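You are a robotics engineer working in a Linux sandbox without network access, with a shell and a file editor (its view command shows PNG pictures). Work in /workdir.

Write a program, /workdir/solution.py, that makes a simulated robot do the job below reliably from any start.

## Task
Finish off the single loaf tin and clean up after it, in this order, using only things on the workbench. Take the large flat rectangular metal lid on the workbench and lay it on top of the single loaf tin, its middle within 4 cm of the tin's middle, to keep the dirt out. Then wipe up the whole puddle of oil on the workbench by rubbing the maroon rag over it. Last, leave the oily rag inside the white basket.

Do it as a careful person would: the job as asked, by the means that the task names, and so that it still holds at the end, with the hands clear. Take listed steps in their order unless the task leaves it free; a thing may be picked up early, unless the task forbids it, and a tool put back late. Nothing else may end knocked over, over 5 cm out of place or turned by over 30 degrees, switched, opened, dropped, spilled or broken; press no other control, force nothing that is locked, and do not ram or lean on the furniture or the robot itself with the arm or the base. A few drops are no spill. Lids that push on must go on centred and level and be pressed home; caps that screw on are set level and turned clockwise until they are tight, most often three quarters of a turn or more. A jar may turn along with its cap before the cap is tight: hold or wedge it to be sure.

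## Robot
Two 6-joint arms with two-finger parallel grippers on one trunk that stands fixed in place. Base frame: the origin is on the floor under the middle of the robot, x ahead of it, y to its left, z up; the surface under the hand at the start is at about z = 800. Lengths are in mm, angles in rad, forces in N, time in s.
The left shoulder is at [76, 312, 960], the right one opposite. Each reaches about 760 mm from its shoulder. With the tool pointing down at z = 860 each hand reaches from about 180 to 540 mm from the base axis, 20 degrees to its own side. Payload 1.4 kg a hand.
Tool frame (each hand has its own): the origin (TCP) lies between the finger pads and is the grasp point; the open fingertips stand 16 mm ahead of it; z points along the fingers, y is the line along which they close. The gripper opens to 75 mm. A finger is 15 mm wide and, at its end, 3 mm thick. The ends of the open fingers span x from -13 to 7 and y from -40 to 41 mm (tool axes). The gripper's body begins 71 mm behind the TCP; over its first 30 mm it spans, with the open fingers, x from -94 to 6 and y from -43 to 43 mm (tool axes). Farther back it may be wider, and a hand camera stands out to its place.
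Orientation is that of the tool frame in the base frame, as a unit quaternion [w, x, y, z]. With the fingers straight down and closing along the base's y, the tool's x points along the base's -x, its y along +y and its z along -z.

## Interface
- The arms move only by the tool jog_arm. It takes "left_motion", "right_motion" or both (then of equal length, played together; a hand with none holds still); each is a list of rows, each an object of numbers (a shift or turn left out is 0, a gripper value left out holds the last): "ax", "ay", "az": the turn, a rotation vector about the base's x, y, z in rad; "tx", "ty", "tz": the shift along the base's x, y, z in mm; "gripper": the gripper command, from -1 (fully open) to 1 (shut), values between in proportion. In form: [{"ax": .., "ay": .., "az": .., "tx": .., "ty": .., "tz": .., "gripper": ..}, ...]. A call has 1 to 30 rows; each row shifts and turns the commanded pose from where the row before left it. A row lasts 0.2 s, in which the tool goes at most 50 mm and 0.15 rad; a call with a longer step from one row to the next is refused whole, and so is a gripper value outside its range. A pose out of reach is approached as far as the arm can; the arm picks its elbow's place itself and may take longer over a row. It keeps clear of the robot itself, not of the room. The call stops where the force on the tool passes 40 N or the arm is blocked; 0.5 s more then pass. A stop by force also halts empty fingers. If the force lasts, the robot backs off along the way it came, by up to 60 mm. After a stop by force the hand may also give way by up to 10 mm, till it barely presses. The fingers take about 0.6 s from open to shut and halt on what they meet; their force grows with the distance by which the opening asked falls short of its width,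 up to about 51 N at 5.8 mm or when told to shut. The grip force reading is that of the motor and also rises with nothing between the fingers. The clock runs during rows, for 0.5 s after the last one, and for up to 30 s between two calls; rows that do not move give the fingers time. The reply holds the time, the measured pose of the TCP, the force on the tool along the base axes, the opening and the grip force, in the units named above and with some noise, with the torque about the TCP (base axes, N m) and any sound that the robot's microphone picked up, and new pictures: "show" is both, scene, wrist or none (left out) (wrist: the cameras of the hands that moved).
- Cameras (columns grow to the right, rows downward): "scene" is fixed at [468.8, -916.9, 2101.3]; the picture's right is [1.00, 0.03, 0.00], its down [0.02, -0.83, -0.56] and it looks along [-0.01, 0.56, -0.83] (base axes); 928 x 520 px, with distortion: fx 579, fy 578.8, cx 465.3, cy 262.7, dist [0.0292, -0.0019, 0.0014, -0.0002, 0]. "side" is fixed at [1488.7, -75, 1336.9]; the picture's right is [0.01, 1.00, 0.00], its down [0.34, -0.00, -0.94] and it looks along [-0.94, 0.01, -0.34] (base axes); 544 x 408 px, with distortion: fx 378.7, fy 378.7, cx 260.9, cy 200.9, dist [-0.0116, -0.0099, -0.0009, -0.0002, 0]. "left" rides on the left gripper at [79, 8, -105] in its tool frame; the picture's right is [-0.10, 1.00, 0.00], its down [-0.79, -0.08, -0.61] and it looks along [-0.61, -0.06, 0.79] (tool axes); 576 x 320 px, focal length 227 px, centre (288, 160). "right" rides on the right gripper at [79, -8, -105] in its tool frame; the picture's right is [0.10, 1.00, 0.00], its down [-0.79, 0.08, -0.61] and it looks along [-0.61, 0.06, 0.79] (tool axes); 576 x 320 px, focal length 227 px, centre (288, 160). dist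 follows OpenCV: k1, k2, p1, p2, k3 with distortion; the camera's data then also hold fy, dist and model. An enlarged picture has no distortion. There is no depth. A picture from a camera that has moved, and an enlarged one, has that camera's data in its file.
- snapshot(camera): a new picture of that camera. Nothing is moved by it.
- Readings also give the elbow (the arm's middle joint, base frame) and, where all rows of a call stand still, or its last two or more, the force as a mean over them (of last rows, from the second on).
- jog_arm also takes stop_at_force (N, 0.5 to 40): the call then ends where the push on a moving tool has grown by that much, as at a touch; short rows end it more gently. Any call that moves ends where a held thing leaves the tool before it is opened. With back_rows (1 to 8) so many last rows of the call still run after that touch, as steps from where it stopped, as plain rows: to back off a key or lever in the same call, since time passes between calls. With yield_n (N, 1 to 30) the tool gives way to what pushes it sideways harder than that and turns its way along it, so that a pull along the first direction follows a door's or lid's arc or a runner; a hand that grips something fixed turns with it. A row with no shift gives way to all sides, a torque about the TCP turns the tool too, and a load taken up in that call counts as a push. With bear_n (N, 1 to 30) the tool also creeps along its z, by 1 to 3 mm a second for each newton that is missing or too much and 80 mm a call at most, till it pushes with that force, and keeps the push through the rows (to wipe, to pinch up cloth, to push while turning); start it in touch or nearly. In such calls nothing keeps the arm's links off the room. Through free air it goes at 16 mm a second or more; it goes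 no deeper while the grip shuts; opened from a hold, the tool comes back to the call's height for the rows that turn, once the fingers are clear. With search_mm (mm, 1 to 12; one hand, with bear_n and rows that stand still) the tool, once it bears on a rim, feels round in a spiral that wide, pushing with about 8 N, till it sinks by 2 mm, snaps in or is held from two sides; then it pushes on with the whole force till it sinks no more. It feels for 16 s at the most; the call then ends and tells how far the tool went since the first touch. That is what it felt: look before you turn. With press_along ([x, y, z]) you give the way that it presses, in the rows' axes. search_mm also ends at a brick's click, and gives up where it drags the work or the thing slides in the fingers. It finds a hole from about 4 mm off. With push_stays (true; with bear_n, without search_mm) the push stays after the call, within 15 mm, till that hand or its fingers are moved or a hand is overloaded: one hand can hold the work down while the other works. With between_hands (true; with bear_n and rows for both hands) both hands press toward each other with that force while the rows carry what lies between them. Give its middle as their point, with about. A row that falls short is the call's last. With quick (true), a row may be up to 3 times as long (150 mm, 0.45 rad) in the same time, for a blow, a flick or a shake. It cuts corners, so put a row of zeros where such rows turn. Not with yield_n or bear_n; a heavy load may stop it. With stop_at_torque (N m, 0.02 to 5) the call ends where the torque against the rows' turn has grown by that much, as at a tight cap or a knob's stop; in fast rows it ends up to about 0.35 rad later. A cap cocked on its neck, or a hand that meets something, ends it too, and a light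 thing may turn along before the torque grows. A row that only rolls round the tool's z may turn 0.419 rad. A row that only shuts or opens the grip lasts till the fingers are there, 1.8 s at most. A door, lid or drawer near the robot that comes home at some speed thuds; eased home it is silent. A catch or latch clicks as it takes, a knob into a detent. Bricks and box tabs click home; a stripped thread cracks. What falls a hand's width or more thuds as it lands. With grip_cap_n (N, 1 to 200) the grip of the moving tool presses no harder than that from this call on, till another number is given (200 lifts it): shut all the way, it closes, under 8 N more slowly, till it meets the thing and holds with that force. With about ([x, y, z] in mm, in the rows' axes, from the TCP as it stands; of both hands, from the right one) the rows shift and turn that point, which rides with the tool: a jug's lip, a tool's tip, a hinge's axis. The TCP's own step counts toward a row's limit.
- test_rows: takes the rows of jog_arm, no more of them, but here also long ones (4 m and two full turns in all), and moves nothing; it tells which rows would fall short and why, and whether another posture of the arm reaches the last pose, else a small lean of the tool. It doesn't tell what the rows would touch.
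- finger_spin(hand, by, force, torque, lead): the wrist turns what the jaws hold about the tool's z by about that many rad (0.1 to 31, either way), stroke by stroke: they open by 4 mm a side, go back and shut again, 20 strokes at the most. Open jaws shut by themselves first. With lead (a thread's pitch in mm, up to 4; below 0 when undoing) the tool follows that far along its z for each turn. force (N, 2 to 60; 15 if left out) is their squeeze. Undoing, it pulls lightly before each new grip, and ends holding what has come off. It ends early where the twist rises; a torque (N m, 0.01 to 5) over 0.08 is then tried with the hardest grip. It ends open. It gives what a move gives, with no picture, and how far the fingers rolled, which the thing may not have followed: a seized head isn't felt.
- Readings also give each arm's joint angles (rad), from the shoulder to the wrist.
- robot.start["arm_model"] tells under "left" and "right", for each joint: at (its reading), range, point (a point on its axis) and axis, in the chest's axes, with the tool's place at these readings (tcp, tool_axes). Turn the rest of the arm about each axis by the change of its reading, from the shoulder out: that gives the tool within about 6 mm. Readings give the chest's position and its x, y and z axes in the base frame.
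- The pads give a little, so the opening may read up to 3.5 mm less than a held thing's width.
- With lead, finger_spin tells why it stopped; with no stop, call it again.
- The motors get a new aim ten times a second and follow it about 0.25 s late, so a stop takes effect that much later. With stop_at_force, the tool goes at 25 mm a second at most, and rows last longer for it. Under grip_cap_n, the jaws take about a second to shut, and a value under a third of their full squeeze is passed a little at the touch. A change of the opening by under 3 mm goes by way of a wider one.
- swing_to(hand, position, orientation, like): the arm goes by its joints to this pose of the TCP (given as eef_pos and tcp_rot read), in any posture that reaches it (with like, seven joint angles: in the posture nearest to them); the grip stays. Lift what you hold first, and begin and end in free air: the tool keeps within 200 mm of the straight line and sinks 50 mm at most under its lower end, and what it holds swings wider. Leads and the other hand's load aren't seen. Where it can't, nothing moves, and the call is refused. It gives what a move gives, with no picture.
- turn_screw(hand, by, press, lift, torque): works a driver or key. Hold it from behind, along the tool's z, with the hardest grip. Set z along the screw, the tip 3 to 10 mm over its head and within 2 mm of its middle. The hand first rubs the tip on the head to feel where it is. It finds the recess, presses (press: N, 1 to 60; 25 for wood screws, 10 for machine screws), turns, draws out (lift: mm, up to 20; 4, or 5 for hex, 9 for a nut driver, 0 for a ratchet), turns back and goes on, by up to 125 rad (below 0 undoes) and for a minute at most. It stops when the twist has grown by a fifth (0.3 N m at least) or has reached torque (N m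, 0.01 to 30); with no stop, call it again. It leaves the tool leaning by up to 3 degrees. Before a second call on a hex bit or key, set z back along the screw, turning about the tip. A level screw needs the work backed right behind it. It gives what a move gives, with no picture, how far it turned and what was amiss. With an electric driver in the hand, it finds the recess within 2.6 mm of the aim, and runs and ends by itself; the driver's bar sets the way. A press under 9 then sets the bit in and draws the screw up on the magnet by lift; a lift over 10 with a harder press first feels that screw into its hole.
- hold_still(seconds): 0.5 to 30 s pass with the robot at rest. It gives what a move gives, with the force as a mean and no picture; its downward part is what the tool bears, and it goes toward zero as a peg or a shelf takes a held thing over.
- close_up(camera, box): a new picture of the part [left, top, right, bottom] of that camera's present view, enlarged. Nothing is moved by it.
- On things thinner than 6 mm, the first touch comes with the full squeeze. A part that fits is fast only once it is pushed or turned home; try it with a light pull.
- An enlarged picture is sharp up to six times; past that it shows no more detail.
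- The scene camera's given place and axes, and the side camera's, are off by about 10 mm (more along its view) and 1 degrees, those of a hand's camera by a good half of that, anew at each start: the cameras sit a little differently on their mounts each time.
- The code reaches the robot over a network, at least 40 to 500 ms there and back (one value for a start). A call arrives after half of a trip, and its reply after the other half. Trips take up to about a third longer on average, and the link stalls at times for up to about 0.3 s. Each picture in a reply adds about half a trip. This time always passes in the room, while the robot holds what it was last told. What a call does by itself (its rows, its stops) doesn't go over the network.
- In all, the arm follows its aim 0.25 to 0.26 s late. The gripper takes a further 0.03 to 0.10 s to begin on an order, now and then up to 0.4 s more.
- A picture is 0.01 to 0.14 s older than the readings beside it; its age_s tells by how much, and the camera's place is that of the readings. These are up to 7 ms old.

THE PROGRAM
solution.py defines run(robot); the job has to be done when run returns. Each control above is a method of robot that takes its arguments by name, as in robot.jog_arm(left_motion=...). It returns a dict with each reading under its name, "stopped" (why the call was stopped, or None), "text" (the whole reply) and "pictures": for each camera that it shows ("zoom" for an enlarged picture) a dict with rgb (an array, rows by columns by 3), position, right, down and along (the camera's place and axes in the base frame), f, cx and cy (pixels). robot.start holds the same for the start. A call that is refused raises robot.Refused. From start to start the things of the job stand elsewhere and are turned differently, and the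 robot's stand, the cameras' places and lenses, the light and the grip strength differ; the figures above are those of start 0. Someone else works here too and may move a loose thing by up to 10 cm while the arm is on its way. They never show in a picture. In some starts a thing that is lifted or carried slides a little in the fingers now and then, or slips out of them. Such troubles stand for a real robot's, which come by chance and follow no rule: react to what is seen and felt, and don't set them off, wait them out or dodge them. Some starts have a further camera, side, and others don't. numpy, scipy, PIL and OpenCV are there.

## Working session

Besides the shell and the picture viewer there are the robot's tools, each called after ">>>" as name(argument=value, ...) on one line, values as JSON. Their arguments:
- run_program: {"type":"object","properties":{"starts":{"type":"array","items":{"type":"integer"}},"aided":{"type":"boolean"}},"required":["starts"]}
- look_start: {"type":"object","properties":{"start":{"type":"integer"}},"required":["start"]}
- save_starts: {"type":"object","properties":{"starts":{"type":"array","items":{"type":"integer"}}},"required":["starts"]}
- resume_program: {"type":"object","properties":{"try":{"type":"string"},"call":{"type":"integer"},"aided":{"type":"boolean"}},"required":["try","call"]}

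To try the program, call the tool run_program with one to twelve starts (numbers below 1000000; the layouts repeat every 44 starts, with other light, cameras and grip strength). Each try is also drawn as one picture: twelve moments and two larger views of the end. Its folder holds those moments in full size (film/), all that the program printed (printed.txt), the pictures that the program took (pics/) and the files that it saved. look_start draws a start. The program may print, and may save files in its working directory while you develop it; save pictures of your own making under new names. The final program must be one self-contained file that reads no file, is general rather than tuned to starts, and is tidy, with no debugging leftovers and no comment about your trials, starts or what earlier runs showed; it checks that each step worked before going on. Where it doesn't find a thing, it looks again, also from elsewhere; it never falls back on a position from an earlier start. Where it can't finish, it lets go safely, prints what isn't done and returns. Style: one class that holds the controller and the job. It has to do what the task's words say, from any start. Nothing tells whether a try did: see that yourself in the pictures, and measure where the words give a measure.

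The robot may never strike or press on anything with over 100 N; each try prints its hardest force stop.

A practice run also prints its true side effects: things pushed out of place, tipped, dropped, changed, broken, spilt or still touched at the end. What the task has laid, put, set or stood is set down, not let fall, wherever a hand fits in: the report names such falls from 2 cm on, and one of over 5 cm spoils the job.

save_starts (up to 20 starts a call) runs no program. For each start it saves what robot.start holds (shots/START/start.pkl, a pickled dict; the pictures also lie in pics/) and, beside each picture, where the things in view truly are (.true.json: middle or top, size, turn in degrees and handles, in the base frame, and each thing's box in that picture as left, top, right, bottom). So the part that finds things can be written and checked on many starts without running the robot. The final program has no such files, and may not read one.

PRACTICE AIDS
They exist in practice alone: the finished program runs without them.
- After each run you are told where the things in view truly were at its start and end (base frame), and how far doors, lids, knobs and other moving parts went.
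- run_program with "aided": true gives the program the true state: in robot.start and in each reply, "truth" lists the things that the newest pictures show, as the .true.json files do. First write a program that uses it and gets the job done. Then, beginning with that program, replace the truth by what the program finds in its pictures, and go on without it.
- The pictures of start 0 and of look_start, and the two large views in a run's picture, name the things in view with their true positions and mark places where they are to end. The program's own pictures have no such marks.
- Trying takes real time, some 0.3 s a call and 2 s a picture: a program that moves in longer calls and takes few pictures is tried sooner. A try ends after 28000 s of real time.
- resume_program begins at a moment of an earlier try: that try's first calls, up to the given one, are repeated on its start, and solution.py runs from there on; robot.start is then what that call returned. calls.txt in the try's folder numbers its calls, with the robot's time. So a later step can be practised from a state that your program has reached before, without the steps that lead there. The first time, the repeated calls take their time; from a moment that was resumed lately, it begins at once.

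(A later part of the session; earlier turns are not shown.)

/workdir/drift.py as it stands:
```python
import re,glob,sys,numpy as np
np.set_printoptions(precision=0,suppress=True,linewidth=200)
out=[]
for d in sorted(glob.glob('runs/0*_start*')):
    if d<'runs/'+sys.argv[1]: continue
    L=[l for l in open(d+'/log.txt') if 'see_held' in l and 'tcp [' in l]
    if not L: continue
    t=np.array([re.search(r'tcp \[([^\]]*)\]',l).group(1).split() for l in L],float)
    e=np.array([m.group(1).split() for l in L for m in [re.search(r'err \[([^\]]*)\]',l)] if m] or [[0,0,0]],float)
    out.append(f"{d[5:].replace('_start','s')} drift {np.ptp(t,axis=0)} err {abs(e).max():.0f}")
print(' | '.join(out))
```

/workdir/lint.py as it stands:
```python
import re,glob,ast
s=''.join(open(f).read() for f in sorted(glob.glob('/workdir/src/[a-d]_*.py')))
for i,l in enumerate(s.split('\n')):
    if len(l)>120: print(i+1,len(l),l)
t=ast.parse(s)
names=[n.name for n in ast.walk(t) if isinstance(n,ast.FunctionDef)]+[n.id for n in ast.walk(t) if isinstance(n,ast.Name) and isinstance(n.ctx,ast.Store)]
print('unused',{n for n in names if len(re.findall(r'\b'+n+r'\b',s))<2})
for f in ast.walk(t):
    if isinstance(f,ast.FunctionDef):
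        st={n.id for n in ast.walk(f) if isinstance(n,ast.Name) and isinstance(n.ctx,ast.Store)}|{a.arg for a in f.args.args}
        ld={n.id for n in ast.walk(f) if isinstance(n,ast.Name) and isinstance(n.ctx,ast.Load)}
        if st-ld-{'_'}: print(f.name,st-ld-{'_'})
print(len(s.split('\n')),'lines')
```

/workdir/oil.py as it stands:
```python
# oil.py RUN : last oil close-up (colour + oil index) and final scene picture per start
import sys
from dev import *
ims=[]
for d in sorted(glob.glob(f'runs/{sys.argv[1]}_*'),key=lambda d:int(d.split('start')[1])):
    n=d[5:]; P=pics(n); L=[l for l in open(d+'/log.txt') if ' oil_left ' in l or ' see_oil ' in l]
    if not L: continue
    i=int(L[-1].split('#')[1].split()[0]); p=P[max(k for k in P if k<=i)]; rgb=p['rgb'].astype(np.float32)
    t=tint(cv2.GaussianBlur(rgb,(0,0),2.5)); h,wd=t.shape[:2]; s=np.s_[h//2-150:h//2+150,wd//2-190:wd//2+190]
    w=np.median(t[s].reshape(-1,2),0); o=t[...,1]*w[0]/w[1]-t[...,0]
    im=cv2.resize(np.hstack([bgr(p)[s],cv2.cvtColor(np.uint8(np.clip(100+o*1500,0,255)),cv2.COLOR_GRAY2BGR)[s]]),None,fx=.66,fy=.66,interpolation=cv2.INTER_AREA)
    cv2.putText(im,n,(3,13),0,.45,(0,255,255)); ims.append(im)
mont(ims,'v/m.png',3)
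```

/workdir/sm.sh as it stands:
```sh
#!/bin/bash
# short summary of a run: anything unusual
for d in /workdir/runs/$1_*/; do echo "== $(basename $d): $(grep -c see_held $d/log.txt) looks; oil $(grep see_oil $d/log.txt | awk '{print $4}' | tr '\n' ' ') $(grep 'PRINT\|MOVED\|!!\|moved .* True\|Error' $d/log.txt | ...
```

>>> run_program(starts=[874786,264053,351034,851715,182357,63825,363011,657982,119868,842495,331279,221392], aided=true)

```text
start 874786: the program ran to its end; ended at 210 s after 124 calls; force stops 0; side effects: none; picture: runs/025_start874786/film.png
truly, at the start (base frame, mm): large tin lid middle [550.0, 366.0, 885.0], turned 0.0 degrees; large loaf tin middle [556.0, -120.0, 855.0], turned -90.0 degrees; maroon rag middle [613.0, 100.0, 808.0], its own corners [[489.0, 197.0, 800.0], [506.0, -28.0, 803.0], [718.0, 52.0, 800.0], [724.0, 214.0, 802.0]], 77% lying open; white basket middle [501.0, -395.0, 850.0], turned 85.0 degrees; 21 cm round tin middle [550.0, 370.0, 840.0], turned -90.0 degrees; striped drying cloth middle [350.0, 951.0, 801.0], its own corners [[230.0, 1083.0, 801.0], [216.0, 835.0, 803.0], [470.0, 821.0, 801.0], [481.0, 1070.0, 803.0]], 97% lying open; kitchen scale tare button middle [804.0, -425.0, 819.0], slid to -0.0 (shut 0.0, open 2.0)
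truly, at the end (base frame, mm): large tin lid middle [551.0, -120.0, 907.0], turned -90.0 degrees; large loaf tin middle [558.0, -121.0, 855.0], turned -90.0 degrees; maroon rag middle [519.0, -395.0, 825.0], its own corners [[504.0, -399.0, 804.0], [505.0, -425.0, 810.0], [453.0, -388.0, 804.0], [560.0, -405.0, 813.0]], 16% lying open; white basket middle [501.0, -395.0, 850.0], turned 85.0 degrees
truly, parts that move: kitchen scale tare button slides from 0 (shut) to 2 (open) mm: -0 at the start, -0 to -0 on the way, -0 at the end; spray bottle trigger turns from 0 (shut) to 20 (open) degrees: -0 at the start, -0 to -0 on the way, -0 at the end
Done: the lid is on the loaf tin, the oil is wiped up, and the rag is in the basket.

start 264053: the program ran to its end; ended at 239 s after 127 calls; force stops 0; side effects: none; picture: runs/025_start264053/film.png
truly, at the start (base frame, mm): large tin lid middle [700.0, 366.0, 885.0], turned 0.0 degrees; large loaf tin middle [695.0, -105.0, 855.0], turned 85.0 degrees; maroon rag middle [763.0, 100.0, 808.0], its own corners [[639.0, 197.0, 800.0], [656.0, -28.0, 803.0], [868.0, 52.0, 800.0], [874.0, 214.0, 802.0]], 77% lying open; white basket middle [603.0, -408.0, 850.0], turned -90.0 degrees; 21 cm round tin middle [700.0, 370.0, 840.0], turned -90.0 degrees
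truly, at the end (base frame, mm): large tin lid middle [688.0, -103.0, 907.0], turned -95.0 degrees; large loaf tin middle [694.0, -105.0, 855.0], turned 85.0 degrees; maroon rag middle [605.0, -410.0, 832.0], its own corners [[655.0, -351.0, 834.0], [598.0, -347.0, 804.0], [605.0, -439.0, 804.0], [623.0, -409.0, 838.0]], 15% lying open; white basket middle [603.0, -408.0, 850.0], turned -90.0 degrees
truly, parts that move: spray bottle trigger turns from 0 (shut) to 20 (open) degrees: -0 at the start, -0 to -0 on the way, -0 at the end; kitchen scale tare button slides from 0 (shut) to 2 (open) mm: -0 at the start, -0 to -0 on the way, -0 at the end
Done: the lid is on the loaf tin, the oil is wiped up, and the rag is in the basket.

start 351034: the program ran to its end; ended at 227 s after 124 calls; force stops 0; side effects: none; picture: runs/025_start351034/film.png
truly, at the start (base frame, mm): large tin lid middle [550.0, 366.0, 885.0], turned 0.0 degrees; large loaf tin middle [547.0, -120.0, 855.0], turned -90.0 degrees; maroon rag middle [613.0, 100.0, 808.0], its own corners [[489.0, 197.0, 800.0], [506.0, -28.0, 803.0], [718.0, 52.0, 800.0], [724.0, 214.0, 802.0]], 77% lying open; white basket middle [480.0, -397.0, 850.0], turned -5.0 degrees; 21 cm round tin middle [550.0, 370.0, 840.0], turned -90.0 degrees; striped drying cloth middle [350.0, 951.0, 801.0], its own corners [[230.0, 1083.0, 801.0], [216.0, 835.0, 803.0], [470.0, 821.0, 801.0], [481.0, 1070.0, 803.0]], 97% lying open; kitchen scale tare button middle [804.0, -425.0, 819.0], slid to -0.0 (shut 0.0, open 2.0)
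truly, at the end (base frame, mm): large tin lid middle [540.0, -118.0, 907.0], turned -90.0 degrees; large loaf tin middle [546.0, -120.0, 855.0], turned -90.0 degrees; maroon rag middle [475.0, -389.0, 828.0], its own corners [[415.0, -357.0, 806.0], [450.0, -388.0, 804.0], [515.0, -428.0, 804.0], [473.0, -414.0, 804.0]], 20% lying open; white basket middle [480.0, -397.0, 850.0], turned -5.0 degrees
truly, parts that move: kitchen scale tare button slides from 0 (shut) to 2 (open) mm: -0 at the start, -0 to -0 on the way, -0 at the end; spray bottle trigger turns from 0 (shut) to 20 (open) degrees: -0 at the start, -0 to -0 on the way, -0 at the end
Done: the lid is on the loaf tin, the oil is wiped up, and the rag is in the basket.

start 851715: the program ran to its end; ended at 198 s after 133 calls; force stops 0; side effects: none; picture: runs/025_start851715/film.png
truly, at the start (base frame, mm): large tin lid middle [650.0, 366.0, 885.0], turned 0.0 degrees; large loaf tin middle [627.0, -120.0, 855.0], turned -90.0 degrees; maroon rag middle [713.0, 100.0, 808.0], its own corners [[589.0, 197.0, 800.0], [606.0, -28.0, 803.0], [818.0, 52.0, 800.0], [824.0, 214.0, 802.0]], 77% lying open; white basket middle [547.0, -375.0, 850.0], turned -90.0 degrees; 21 cm round tin middle [650.0, 370.0, 840.0], turned -90.0 degrees; striped drying cloth middle [450.0, 951.0, 801.0], its own corners [[330.0, 1083.0, 801.0], [316.0, 835.0, 803.0], [570.0, 821.0, 801.0], [581.0, 1070.0, 803.0]], 97% lying open
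truly, at the end (base frame, mm): large tin lid middle [620.0, -118.0, 907.0], turned -90.0 degrees; large loaf tin middle [627.0, -119.0, 855.0], turned -90.0 degrees; maroon rag middle [537.0, -377.0, 828.0], its own corners [[606.0, -355.0, 806.0], [551.0, -334.0, 804.0], [532.0, -399.0, 804.0], [576.0, -405.0, 833.0]], 17% lying open; white basket middle [547.0, -375.0, 850.0], turned -90.0 degrees
truly, parts that move: spray bottle trigger turns from 0 (shut) to 20 (open) degrees: -0 at the start, -0 to -0 on the way, -0 at the end; kitchen scale tare button slides from 0 (shut) to 2 (open) mm: -0 at the start, -0 to -0 on the way, -0 at the end
Done: the lid is on the loaf tin, the oil is wiped up, and the rag is in the basket.

start 182357: the program ran to its end; ended at 215 s after 129 calls; force stops 0; side effects: none; picture: runs/025_start182357/film.png
truly, at the start (base frame, mm): large tin lid middle [650.0, 366.0, 885.0], turned 0.0 degrees; large loaf tin middle [492.0, -120.0, 855.0], turned -90.0 degrees; maroon rag middle [713.0, 100.0, 808.0], its own corners [[589.0, 197.0, 800.0], [606.0, -28.0, 803.0], [818.0, 52.0, 800.0], [824.0, 214.0, 802.0]], 77% lying open; white basket middle [528.0, -394.0, 850.0], turned 172.0 degrees; 21 cm round tin middle [650.0, 370.0, 840.0], turned -90.0 degrees; striped drying cloth middle [450.0, 951.0, 801.0], its own corners [[330.0, 1083.0, 801.0], [316.0, 835.0, 803.0], [570.0, 821.0, 801.0], [581.0, 1070.0, 803.0]], 97% lying open
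truly, at the end (base frame, mm): large tin lid middle [485.0, -119.0, 907.0], turned -90.0 degrees; large loaf tin middle [491.0, -120.0, 855.0], turned -90.0 degrees; maroon rag middle [522.0, -393.0, 825.0], its own corners [[492.0, -335.0, 804.0], [474.0, -350.0, 817.0], [475.0, -345.0, 818.0], [522.0, -399.0, 824.0]], 19% lying open; white basket middle [528.0, -394.0, 850.0], turned 172.0 degrees
truly, parts that move: spray bottle trigger turns from 0 (shut) to 20 (open) degrees: -0 at the start, -0 to -0 on the way, -0 at the end
Done: the lid is on the loaf tin, the oil is wiped up, and the rag is in the basket.

start 63825: the program ran to its end; ended at 227 s after 128 calls; force stops 0; side effects: none; picture: runs/025_start63825/film.png
truly, at the start (base frame, mm): large tin lid middle [600.0, 366.0, 885.0], turned 0.0 degrees; large loaf tin middle [635.0, -109.0, 855.0], turned 87.0 degrees; maroon rag middle [663.0, 100.0, 808.0], its own corners [[539.0, 197.0, 800.0], [556.0, -28.0, 803.0], [768.0, 52.0, 800.0], [774.0, 214.0, 802.0]], 77% lying open; white basket middle [523.0, -398.0, 850.0], turned -82.0 degrees; 21 cm round tin middle [600.0, 370.0, 840.0], turned -90.0 degrees; striped drying cloth middle [400.0, 951.0, 801.0], its own corners [[280.0, 1083.0, 801.0], [266.0, 835.0, 803.0], [520.0, 821.0, 801.0], [531.0, 1070.0, 803.0]], 97% lying open
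truly, at the end (base frame, mm): large tin lid middle [628.0, -107.0, 907.0], turned -93.0 degrees; large loaf tin middle [635.0, -109.0, 855.0], turned 87.0 degrees; maroon rag middle [510.0, -391.0, 825.0], its own corners [[462.0, -400.0, 812.0], [477.0, -385.0, 812.0], [503.0, -449.0, 811.0], [535.0, -409.0, 804.0]], 18% lying open; white basket middle [523.0, -398.0, 850.0], turned -82.0 degrees
truly, parts that move: spray bottle trigger turns from 0 (shut) to 20 (open) degrees: -0 at the start, -0 to -0 on the way, -0 at the end; kitchen scale tare button slides from 0 (shut) to 2 (open) mm: -0 at the start, -0 to -0 on the way, -0 at the end
Done: the lid is on the loaf tin, the oil is wiped up, and the rag is in the basket.

start 363011: the program ran to its end; ended at 234 s after 126 calls; force stops 0; side effects: none; picture: runs/025_start363011/film.png
truly, at the start (base frame, mm): large tin lid middle [650.0, 366.0, 885.0], turned 0.0 degrees; large loaf tin middle [685.0, -107.0, 855.0], turned 92.0 degrees; maroon rag middle [713.0, 100.0, 808.0], its own corners [[589.0, 197.0, 800.0], [606.0, -28.0, 803.0], [818.0, 52.0, 800.0], [824.0, 214.0, 802.0]], 77% lying open; white basket middle [497.0, -388.0, 850.0], turned -85.0 degrees; 21 cm round tin middle [650.0, 370.0, 840.0], turned -90.0 degrees
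truly, at the end (base frame, mm): large tin lid middle [678.0, -106.0, 907.0], turned -88.0 degrees; large loaf tin middle [684.0, -107.0, 855.0], turned 92.0 degrees; maroon rag middle [477.0, -390.0, 826.0], its own corners [[449.0, -356.0, 839.0], [485.0, -387.0, 809.0], [476.0, -425.0, 818.0], [495.0, -389.0, 837.0]], 13% lying open; white basket middle [497.0, -388.0, 850.0], turned -85.0 degrees
truly, parts that move: spray bottle trigger turns from 0 (shut) to 20 (open) degrees: -0 at the start, -0 to -0 on the way, -0 at the end; kitchen scale tare button slides from 0 (shut) to 2 (open) mm: -0 at the start, -0 to -0 on the way, -0 at the end
Done: the lid is on the loaf tin, the oil is wiped up, and the rag is in the basket.

start 657982: the program ran to its end; ended at 227 s after 125 calls; force stops 0; side effects: none; picture: runs/025_start657982/film.png
truly, at the start (base frame, mm): large tin lid middle [550.0, 366.0, 885.0], turned 0.0 degrees; large loaf tin middle [620.0, -120.0, 855.0], turned -90.0 degrees; maroon rag middle [613.0, 100.0, 808.0], its own corners [[489.0, 197.0, 800.0], [506.0, -28.0, 803.0], [718.0, 52.0, 800.0], [724.0, 214.0, 802.0]], 77% lying open; white basket middle [517.0, -411.0, 850.0], turned 9.0 degrees; 21 cm round tin middle [550.0, 370.0, 840.0], turned -90.0 degrees; striped drying cloth middle [350.0, 951.0, 801.0], its own corners [[230.0, 1083.0, 801.0], [216.0, 835.0, 803.0], [470.0, 821.0, 801.0], [481.0, 1070.0, 803.0]], 97% lying open; kitchen scale tare button middle [804.0, -425.0, 819.0], slid to -0.0 (shut 0.0, open 2.0)
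truly, at the end (base frame, mm): large tin lid middle [613.0, -119.0, 907.0], turned -90.0 degrees; large loaf tin middle [620.0, -120.0, 855.0], turned -90.0 degrees; maroon rag middle [501.0, -407.0, 827.0], its own corners [[441.0, -407.0, 813.0], [514.0, -397.0, 804.0], [467.0, -446.0, 825.0], [564.0, -423.0, 804.0]], 19% lying open; white basket middle [517.0, -411.0, 850.0], turned 9.0 degrees
truly, parts that move: kitchen scale tare button slides from 0 (shut) to 2 (open) mm: -0 at the start, -0 to -0 on the way, -0 at the end; spray bottle trigger turns from 0 (shut) to 20 (open) degrees: -0 at the start, -0 to -0 on the way, -0 at the end
Done: the lid is on the loaf tin, the oil is wiped up, and the rag is in the basket.

start 119868: the program ran to its end; ended at 228 s after 127 calls; force stops 0; side effects: none; picture: runs/025_start119868/film.png
truly, at the start (base frame, mm): large tin lid middle [700.0, 316.0, 885.0], turned 0.0 degrees; large loaf tin middle [560.0, -170.0, 855.0], turned -90.0 degrees; maroon rag middle [763.0, 50.0, 808.0], its own corners [[639.0, 147.0, 800.0], [656.0, -78.0, 803.0], [868.0, 2.0, 800.0], [874.0, 164.0, 802.0]], 77% lying open; white basket middle [480.0, -425.0, 850.0], turned -90.0 degrees; 21 cm round tin middle [700.0, 320.0, 840.0], turned -90.0 degrees
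truly, at the end (base frame, mm): large tin lid middle [553.0, -168.0, 907.0], turned -90.0 degrees; large loaf tin middle [559.0, -170.0, 855.0], turned -90.0 degrees; maroon rag middle [462.0, -428.0, 829.0], its own corners [[477.0, -401.0, 839.0], [432.0, -398.0, 864.0], [412.0, -368.0, 804.0], [460.0, -392.0, 835.0]], 16% lying open; white basket middle [480.0, -425.0, 850.0], turned -90.0 degrees
truly, parts that move: spray bottle trigger turns from 0 (shut) to 20 (open) degrees: -0 at the start, -0 to -0 on the way, -0 at the end
Done: the lid is on the loaf tin, the oil is wiped up, and the rag is in the basket.

start 842495: the program ran to its end; ended at 211 s after 127 calls; force stops 0; side effects: none; picture: runs/025_start842495/film.png
truly, at the start (base frame, mm): large tin lid middle [650.0, 316.0, 885.0], turned 0.0 degrees; large loaf tin middle [693.0, -160.0, 855.0], turned 93.0 degrees; maroon rag middle [713.0, 50.0, 808.0], its own corners [[589.0, 147.0, 800.0], [606.0, -78.0, 803.0], [818.0, 2.0, 800.0], [824.0, 164.0, 802.0]], 77% lying open; white basket middle [659.0, -440.0, 850.0], turned -89.0 degrees; 21 cm round tin middle [650.0, 320.0, 840.0], turned -90.0 degrees
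truly, at the end (base frame, mm): large tin lid middle [687.0, -160.0, 907.0], turned -87.0 degrees; large loaf tin middle [693.0, -160.0, 855.0], turned 93.0 degrees; maroon rag middle [679.0, -446.0, 823.0], its own corners [[683.0, -369.0, 804.0], [678.0, -406.0, 804.0], [648.0, -438.0, 816.0], [706.0, -468.0, 829.0]], 18% lying open; white basket middle [659.0, -440.0, 850.0], turned -89.0 degrees
truly, parts that move: spray bottle trigger turns from 0 (shut) to 20 (open) degrees: -0 at the start, -0 to -0 on the way, -0 at the end; kitchen scale tare button slides from 0 (shut) to 2 (open) mm: -0 at the start, -0 to -0 on the way, -0 at the end
Done: the lid is on the loaf tin, the oil is wiped up, and the rag is in the basket.

start 331279: the program ran to its end; ended at 205 s after 127 calls; force stops 0; side effects: none; picture: runs/025_start331279/film.png
truly, at the start (base frame, mm): large tin lid middle [650.0, 416.0, 885.0], turned 0.0 degrees; large loaf tin middle [641.0, -85.0, 855.0], turned 88.0 degrees; maroon rag middle [713.0, 150.0, 808.0], its own corners [[589.0, 247.0, 800.0], [606.0, 22.0, 803.0], [818.0, 102.0, 800.0], [824.0, 264.0, 802.0]], 77% lying open; white basket middle [608.0, -356.0, 850.0], turned -178.0 degrees; 21 cm round tin middle [650.0, 420.0, 840.0], turned -90.0 degrees
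truly, at the end (base frame, mm): large tin lid middle [634.0, -85.0, 907.0], turned -92.0 degrees; large loaf tin middle [641.0, -85.0, 855.0], turned 88.0 degrees; maroon rag middle [609.0, -371.0, 825.0], its own corners [[631.0, -315.0, 805.0], [640.0, -319.0, 804.0], [624.0, -366.0, 804.0], [629.0, -387.0, 815.0]], 17% lying open; white basket middle [608.0, -356.0, 850.0], turned -178.0 degrees
truly, parts that move: spray bottle trigger turns from 0 (shut) to 20 (open) degrees: -0 at the start, -0 to -0 on the way, -0 at the end; kitchen scale tare button slides from 0 (shut) to 2 (open) mm: -0 at the start, -0 to -0 on the way, -0 at the end
Done: the lid is on the loaf tin, the oil is wiped up, and the rag is in the basket.

start 221392: the program ran to its end; ended at 203 s after 127 calls; force stops 0; side effects: none; picture: runs/025_start221392/film.png
truly, at the start (base frame, mm): large tin lid middle [600.0, 316.0, 885.0], turned 0.0 degrees; large loaf tin middle [462.0, -170.0, 855.0], turned -90.0 degrees; maroon rag middle [663.0, 50.0, 808.0], its own corners [[539.0, 147.0, 800.0], [556.0, -78.0, 803.0], [768.0, 2.0, 800.0], [774.0, 164.0, 802.0]], 77% lying open; white basket middle [474.0, -426.0, 850.0], turned 4.0 degrees; 21 cm round tin middle [600.0, 320.0, 840.0], turned -90.0 degrees
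truly, at the end (base frame, mm): large tin lid middle [456.0, -169.0, 907.0], turned -90.0 degrees; large loaf tin middle [462.0, -170.0, 855.0], turned -90.0 degrees; maroon rag middle [486.0, -441.0, 823.0], its own corners [[526.0, -413.0, 828.0], [453.0, -390.0, 804.0], [431.0, -468.0, 806.0], [473.0, -432.0, 804.0]], 21% lying open; white basket middle [474.0, -426.0, 850.0], turned 4.0 degrees
truly, parts that move: spray bottle trigger turns from 0 (shut) to 20 (open) degrees: -0 at the start, -0 to -0 on the way, -0 at the end; kitchen scale tare button slides from 0 (shut) to 2 (open) mm: -0 at the start, -0 to -0 on the way, -0 at the end
Done: the lid is on the loaf tin, the oil is wiped up, and the rag is in the basket.
```

```bash
cd /workdir && R=$(ls runs | tail -1 | cut -c1-3); sed -i "s/grep -v 'PRINT Done'/grep -v 'PRINT Done\\\\|MOVED large tin lid.* 907.0\\\\] yaw'/" sm.sh; ./sm.sh $R; python3 drift.py $R; python3 oil.py $R
```

```text
== 025_start119868: 7 looks; oil 0 0  
== 025_start182357: 7 looks; oil 0 0  
== 025_start221392: 7 looks; oil 0 0  
== 025_start264053: 7 looks; oil 0 0  
== 025_start331279: 7 looks; oil 0 0  
== 025_start351034: 7 looks; oil 0 0  
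== 025_start363011: 7 looks; oil 0 0  
== 025_start63825: 7 looks; oil 0 0  
== 025_start657982: 7 looks; oil 0 0  
== 025_start842495: 7 looks; oil 0 0  
== 025_start851715: 8 looks; oil 0 0  
== 025_start874786: 7 looks; oil 0 0  
025s119868 drift [13.  6.  3.] err 3 | 025s182357 drift [4. 6. 6.] err 1 | 025s221392 drift [8. 5. 5.] err 2 | 025s264053 drift [7. 6. 4.] err 2 | 025s331279 drift [ 8.  5. 11.] err 7 | 025s351034 drift [12.  4. 11.] err 2 | 025s363011 drift [3. 3. 5.] err 1 | 025s63825 drift [4. 6. 4.] err 2 | 025s657982 drift [10.  2. 10.] err 2 | 025s842495 drift [4. 8. 6.] err 1 | 025s851715 drift [4. 5. 8.] err 4 | 025s874786 drift [8. 2. 8.] err 11
```

```bash
cd /workdir && ls && wc -l src/*.py && cat mk.sh && python3 lint.py
```

```text
__pycache__
arm.py
base.py
calls.py
dbg.py
dev.py
drift.py
ed.py
ev.py
fault_base.py
he.py
held.py
k3.py
k4.py
kin.py
kin2.py
lay.py
lg.sh
lidpath.py
lint.py
mk.sh
mont.py
mv.py
oil.py
ov.py
pics
plan.py
replay.py
runs
shots
sm.sh
solution.py
sp.py
src
src_v1
src_v2
start0
sv.py
t1.py
t2.py
t3.py
t4.py
t5.py
t6.py
t7.py
t8.py
t9.py
v
x.py
x2.py
  122 src/a_geom.py
  182 src/b_cam.py
  207 src/c_see.py
  742 src/d_ctl.py
 1253 total
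#!/bin/bash
# mk.sh [test files]: practice build
cd /workdir; cat src/[a-d]_*.py "$@" dbg.py > solution.py; python3 -m py_compile solution.py
unused {'__init__'}
1254 lines
```

```bash
cd /workdir && cat src/a_geom.py src/b_cam.py
```

```text
"""Lay the lid on the loaf tin, wipe up the oil with the rag, and leave the rag in the basket."""
from contextlib import suppress
from itertools import product

import cv2
import numpy as np
from scipy.spatial import cKDTree
from scipy.spatial.transform import Rotation

X, Y, UP = np.eye(3)

# Sizes of the things, in mm. A thing's own x runs along its length.
BENCH = 800.0
LID = (337.0, 128.0, 10.0)
TIN = (318.0, 120.0, 110.0)
BASKET = (361.0, 341.0, 100.0)
ROUND_TIN = (105.0, 80.0)  # radius and height of the tin that the lid starts on
RAG_HEIGHT = 10.0
WOOD_MARK = 60  # mm^2: an oil-coloured speck up to this size that no rubbing removes is a mark in the wood
SIZE = {"lid": LID, "tin": TIN, "basket": BASKET}
TOP = {"basket": BENCH + BASKET[2], "lid": BENCH + ROUND_TIN[1] + LID[2], "tin": BENCH + TIN[2]}
WORK_AREA = (np.array([600.0, 0.0, BENCH]), 700.0)

# The robot: the beam that carries the arms, and the arms' links and joint ranges.
BEAM = np.array([[-80.0, -433.0, 794.5], [162.0, 433.0, 857.5]])
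SIDE = {"left": 1, "right": -1}
UPPER_ARM, FOREARM, FOREARM_BEND, WRIST, HAND, HAND_OFFSET = 264.0, 252.2, 0.24, 74.0, 166.3, 44.1
HAND_CAMERA = np.array([79.0, 0.0, -105.0])
PINCH_REACH, TOUCH_REACH = 645.0, 720.0
LIMITS = np.array([[-2.55, 2.99], [-1.5, 2.03], [0.24, 3.02], [-1.51, 1.51], [0.08, 3.06], [-2.03, 2.03]])


# ---------------------------------------------------------------- geometry

def unit(v):
    return v / np.maximum(np.linalg.norm(v, axis=-1, keepdims=True), 1e-9)


def turn(vector):
    return Rotation.from_rotvec(vector).as_matrix()


def turn_vector(rot):
    return Rotation.from_matrix(rot).as_rotvec()


def heading(v):
    return np.arctan2(v[1], v[0])


def at_height(point, z):
    return np.array([point[0], point[1], z])


def along_ray(eye, ray, z):
    return eye + ray * (z - eye[2]) / ray[..., 2:]


def placed(points, pose):
    """Points given in a thing's own frame, where that frame has this pose: a position and a rotation matrix."""
    return points @ pose[1].T + pose[0]


def nudged(pose, change):
    return pose[0] + change[:3], turn(change[3:6]) @ pose[1]


def combined(outer, inner):
    return placed(inner[0], outer), outer[1] @ inner[1]


def inverse(pose):
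    return -pose[0] @ pose[1], pose[1].T


def arm_base(hand):
    return np.array([60.0, 300.0 * SIDE[hand], 960.0])


def arm_points(hand, q):
    """Shoulder, elbow, the two wrist joints and the TCP, and the tool's axes, at joint angles q."""
    out, across, _ = turn(-SIDE[hand] * q[0] * UP).T

    def along(angle):
        return np.sin(angle) * out + np.cos(angle) * UP

    pitch, yaw = q[1:4].sum(), SIDE[hand] * (q[4] - np.pi / 2)
    z = np.cos(yaw) * along(pitch) + np.sin(yaw) * across
    x = turn(-SIDE[hand] * q[5] * z) @ along(pitch + np.pi / 2)
    links = [arm_base(hand) + 20 * out, UPPER_ARM * along(q[1]), FOREARM * along(q[1] + q[2] - FOREARM_BEND),
             WRIST * along(pitch), HAND * z + HAND_OFFSET * x]
    return np.cumsum(links, axis=0), np.column_stack([x, np.cross(z, x), z])


def tool_pose(hand, q):
    points, rot = arm_points(hand, np.asarray(q, float))
    return points[-1], rot


def joints_for(hand, pos, rot):
    """Joint angles for a tool pose; if it is too far away, the arm stretches toward it."""
    wrist = pos - HAND * rot[:, 2] - HAND_OFFSET * rot[:, 0] - arm_base(hand)
    swing = heading(wrist)
    out, across = np.array([[np.cos(swing), np.sin(swing), 0], [-np.sin(swing), np.cos(swing), 0]])
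    z = rot[:, 2]
    pitch = np.arctan2(z @ out, z[2]) % (2 * np.pi)
    yaw = np.arcsin(np.clip(z @ across, -1, 1))
    far, high = wrist @ out - 20 - WRIST * np.sin(pitch), wrist[2] - WRIST * np.cos(pitch)
    cosine = (far ** 2 + high ** 2 - UPPER_ARM ** 2 - FOREARM ** 2) / (2 * UPPER_ARM * FOREARM)
    bend = np.arccos(np.clip(cosine, -1, 0.985))
    shoulder = np.arctan2(far, high) - np.arctan2(FOREARM * np.sin(bend), UPPER_ARM + FOREARM * np.cos(bend))
    elbow = bend + FOREARM_BEND
    unrolled = np.cos(pitch) * out - np.sin(pitch) * UP
    roll = np.arctan2(-unrolled @ rot[:, 1], unrolled @ rot[:, 0])
    side = SIDE[hand]
    return np.array([-side * swing, shoulder, elbow, pitch - shoulder - elbow, np.pi / 2 + side * yaw, -side * roll])


def to_limits(q):
    return np.minimum(q - LIMITS[:, 0], LIMITS[:, 1] - q)


# ---------------------------------------------------------------- cameras

def camera_axes(pic):
    return np.array([pic["right"], pic["down"], pic["along"]])


def corrected(pic, fix):
    """The picture with its camera shifted by fix[:3] and turned by fix[3:]."""
    right, down, along = camera_axes(pic) @ turn(fix[3:]).T
    return dict(pic, position=pic["position"] + fix[:3], right=right, down=down, along=along)


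def project(pic, points):
    seen = (np.asarray(points, float) - pic["position"]) @ camera_axes(pic).T
    x, y = np.moveaxis(np.clip(seen[..., :2] / np.maximum(seen[..., 2:], 1), -2.5, 2.5), -1, 0)
    k1, k2, p1, p2, k3 = pic.get("dist", np.zeros(5))
    r = np.minimum(x * x + y * y, 2)
    gain = 1 + r * (k1 + r * (k2 + r * k3))
    x, y = x * gain + 2 * p1 * x * y + p2 * (r + 2 * x * x), y * gain + p1 * (r + 2 * y * y) + 2 * p2 * x * y
    return np.stack([pic["cx"] + pic["f"] * x, pic["cy"] + pic.get("fy", pic["f"]) * y], -1)


def sample(image, pixels):
    return cv2.remap(image, pixels.astype(np.float32), None, cv2.INTER_LINEAR, borderMode=cv2.BORDER_REPLICATE)


def in_view(pic, pixels):
    """Which pixels lie in the picture and are not behind an arm."""
    rows, columns = pic["rgb"].shape[:2]
    inside = ((pixels > 1) & (pixels < (columns - 2, rows - 2))).all(-1)
    return inside & (sample(pic["hidden"], pixels) == 0) if "hidden" in pic else inside


def top_view(pic, middle, span, step):
    """The level plane through middle seen from above: its colours, its points and which of them are seen."""
    offsets = np.arange(-span, span + 1, step)
    points = middle + offsets[None, :, None] * X + offsets[:, None, None] * Y
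    pixels = project(pic, points)
    blur = 0.35 * step * pic["f"] / np.linalg.norm(middle - pic["position"])
    image = cv2.GaussianBlur(pic["rgb"].astype(np.float32), (0, 0), max(blur, 0.3))
    return sample(image, pixels), points, in_view(pic, pixels)


def tint(rgb):
    """Log ratios red to green and green to blue, which shade leaves alone."""
    return -np.diff(np.log(rgb + 8.0), axis=-1)


def greyness(rgb, wood):
    """1 for metal, white and black, 0 for wood and cloth; wood is the bench's tint."""
    return np.clip((wood.sum() - tint(rgb).sum(-1) - 0.1) / 0.12, 0, 1)


def edge_pieces(corners, length=28):
    """The sides of a polygon that runs anticlockwise seen from outside, cut into short pieces."""
    pieces = []
    for a, b in zip(corners, np.roll(corners, -1, axis=0)):
        cuts = a + np.linspace(0.04, 0.96, max(2, round(np.linalg.norm(b - a) / length)) + 1)[:, None] * (b - a)
        pieces += zip(cuts, cuts[1:])
    return np.array(pieces)


def rectangle(length, width, z=0.0):
    return np.array([[-1, -1, 0], [1, -1, 0], [1, 1, 0], [-1, 1, 0]]) * [length / 2, width / 2, 0] + z * UP


def edges_near(pic, kind, ends, reach):
    """Beside each projected piece: its outward normal, and offsets and weights of edges that suit this kind."""
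    along = unit(ends[:, 1] - ends[:, 0])
    normal = np.stack([-along[:, 1], along[:, 0]], -1)
    offsets = np.arange(-reach - 3, reach + 4)
    image = cv2.GaussianBlur(pic["rgb"].astype(np.float32), (0, 0), 0.8)
    lines = [(ends[:, 0] * (1 - t) + ends[:, 1] * t)[:, None] + offsets[:, None] * normal[:, None]
             for t in np.linspace(0.1, 0.9, 7)]
    profile = np.mean([sample(image, line) for line in lines], axis=0)
    grey = greyness(profile, pic["wood"])
    level = np.log((profile.mean(-1) + 25) / (pic["light"] + 25))
    contrast = np.hypot(np.gradient(level, axis=1), 1.5 * np.gradient(tint(profile + 17).sum(-1), axis=1))
    before, here, after = contrast[:, 2:-4], contrast[:, 3:-3], contrast[:, 4:-2]
    peak = (here > before) & (here >= after) & in_view(pic, lines[3])[:, 3:-3]
    brighter = np.clip((level[:, 1:-5] - level[:, 5:-1]) / 0.1, -1, 1)
    if kind == "beam":
        suits = (0.75 - 0.25 * brighter) * np.clip(-level[:, 1:-5] / 0.4, 0.1, 1) * (0.1 + 0.9 * grey[:, 1:-5])
    else:
        suits = (0.1 + 0.9 * grey[:, 1:-5]) * (1 - (0.45 - 0.25 * brighter) * grey[:, 6:])
    weight = peak * suits * here ** 2 / (here ** 2 + 0.03 ** 2)
    offset = offsets[3:-3] + np.clip(0.5 * (after - before) / np.maximum(2 * here - before - after, 1e-9), -1, 1)
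    best = np.argsort(-weight, axis=1)[:, :10]
    return normal, np.take_along_axis(offset, best, 1), np.take_along_axis(weight, best, 1)


def likely_states(slope, offset, weight):
    """Match the pieces to edges, or to none, one after another, and keep the best outcomes that differ."""
    count = slope.shape[1]
    states, covariances, scores = np.zeros((1, count)), np.eye(count)[None], np.zeros(1)
    for i, row in enumerate(slope):
        gains = covariances @ row
        variances = gains @ row + 1.2 ** 2
        misses = np.c_[np.zeros(len(states)), offset[i] - (states @ row)[:, None]]
        options = scores[:, None] + np.r_[0, weight[i] - 0.1] - 0.25 * misses ** 2 / variances[:, None]
        old, edge = np.unravel_index(np.argsort(-options, axis=None)[:1200], options.shape)
        states = states[old] + gains[old] * (misses[old, edge] / variances[old])[:, None]
        marks = np.round(states @ slope[i::-5].T / 5)
        keep = np.sort(np.unique(marks @ np.sin(1.0 + np.arange(marks.shape[1])), return_index=True)[1])[:300]
        states, old, edge = states[keep], old[keep], edge[keep]
        learnt = gains[old] * np.sqrt((edge > 0) / variances[old])[:, None]
        covariances, scores = covariances[old] - learnt[:, None] * learnt[..., None], options[old, edge]
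    return states[:30]


def fit_edges(views, spread):
    """Fit a model's free numbers, expected to be 0 give or take spread, to the edges in some pictures.

    Each view is a picture, a kind of thing, and a function that draws the thing's edge pieces in the picture.
    Returns the numbers, and for each view the share of seen pieces that lie on an edge.
    """
    spread = np.asarray(spread, float)
    count = len(spread)
    state = np.zeros(count)
    for wide in (True, False):
        slopes, offsets, weights, seen = [], [], [], []
        for pic, kind, draw in views:
            ends = draw(state * spread)
            moves = np.stack([(draw((state + 0.01 * e) * spread) - ends).mean(1) * 100 for e in np.eye(count)], -1)
            reach = int(np.clip(2.5 * np.median(np.linalg.norm(moves, axis=(1, 2))), 8, 110)) if wide else 8
            normal, offset, weight = edges_near(pic, kind, ends, reach)
            slopes.append(np.einsum("ni,nik->nk", normal, moves))
            offsets.append(offset + (slopes[-1] @ state)[:, None])
            weights.append(weight)
            seen.append(in_view(pic, ends).all(1))
        slope, offset, weight = map(np.concatenate, (slopes, offsets, weights))

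        def agreement(states, width):
            return weight * np.exp(-0.5 * ((offset - (states @ slope.T)[..., None]) / width) ** 2)

        states = np.vstack([likely_states(slope[::way], offset[::way], weight[::way]) for way in (1, -1)])
        for width in (3, 2, 1.5, 1.2, 1):
            match = agreement(states, width)
            trust = match.max(2) / (0.15 + match.max(2)) / width ** 2
            target = (match ** 2 * offset).sum(2) / ((match ** 2).sum(2) + 1e-12)
            stiffness = (slope.T * trust[:, None]) @ slope + np.eye(count)
            states = np.linalg.solve(stiffness, ((trust * target) @ slope)[..., None])[..., 0]
        state = states[np.argmax(agreement(states, 1.2).max(2).sum(1) - 0.25 * (states ** 2).sum(1))]
    found = np.split(agreement(state[None], 1.5)[0].max(1) > 0.25, np.cumsum([len(s) for s in seen])[:-1])
    return state * spread, [(f & s).sum() / max(s.sum(), 0.4 * len(s)) for f, s in zip(found, seen)]


def box_outline(pic, low, high, length):
    """Edge pieces along the silhouette of a box that is square to the base's axes."""
    corners = np.array([[x, y, z] for x in (low[0], high[0]) for y in (low[1], high[1]) for z in (low[2], high[2])])
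    seen = (corners - pic["position"]) @ camera_axes(pic).T
    hull = cv2.convexHull((seen[:, :2] / seen[:, 2:]).astype(np.float32), clockwise=True, returnPoints=False)
    return edge_pieces(corners[hull[:, 0]], length)


def top_edges(kind):
    return edge_pieces(rectangle(*SIZE[kind][:2]))


def flange_edges(pic, lid):
    """The pieces of the lid's lower edge that face a camera. The lid's near end has no flange."""
    top = top_edges("lid")
    outward = np.cross(unit(top[:, 1] - top[:, 0]), UP)
    toward_camera = unit(placed(pic["position"], inverse(lid)) - top[:, 0])
    return top[((outward * toward_camera).sum(-1) > 0.2) & (outward[:, 0] > -0.5)] - LID[2] * UP


def outline(pic, kind, pose):
    """The edge pieces of a thing's top face in a picture."""
    return project(pic, placed(top_edges(kind), pose))


def measure(pics, kind, guess, spread):
    """The pose of a thing's top face, sought near a guess, and the share of its edges that each picture shows."""
    def view(pic, pieces):
        return pic, kind, lambda x: project(pic, placed(pieces * np.r_[1 + x[6:], 1], nudged(guess, x)))

    parts = [(pic, top_edges(kind)) for pic in pics]
    parts += [(pic, flange_edges(pic, guess)) for pic in pics if kind == "lid"]
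    change, shares = fit_edges([view(*part) for part in parts if len(part[1])], [*spread, 0.003, 0.005])
    return nudged(guess, change), shares[:len(pics)]
```

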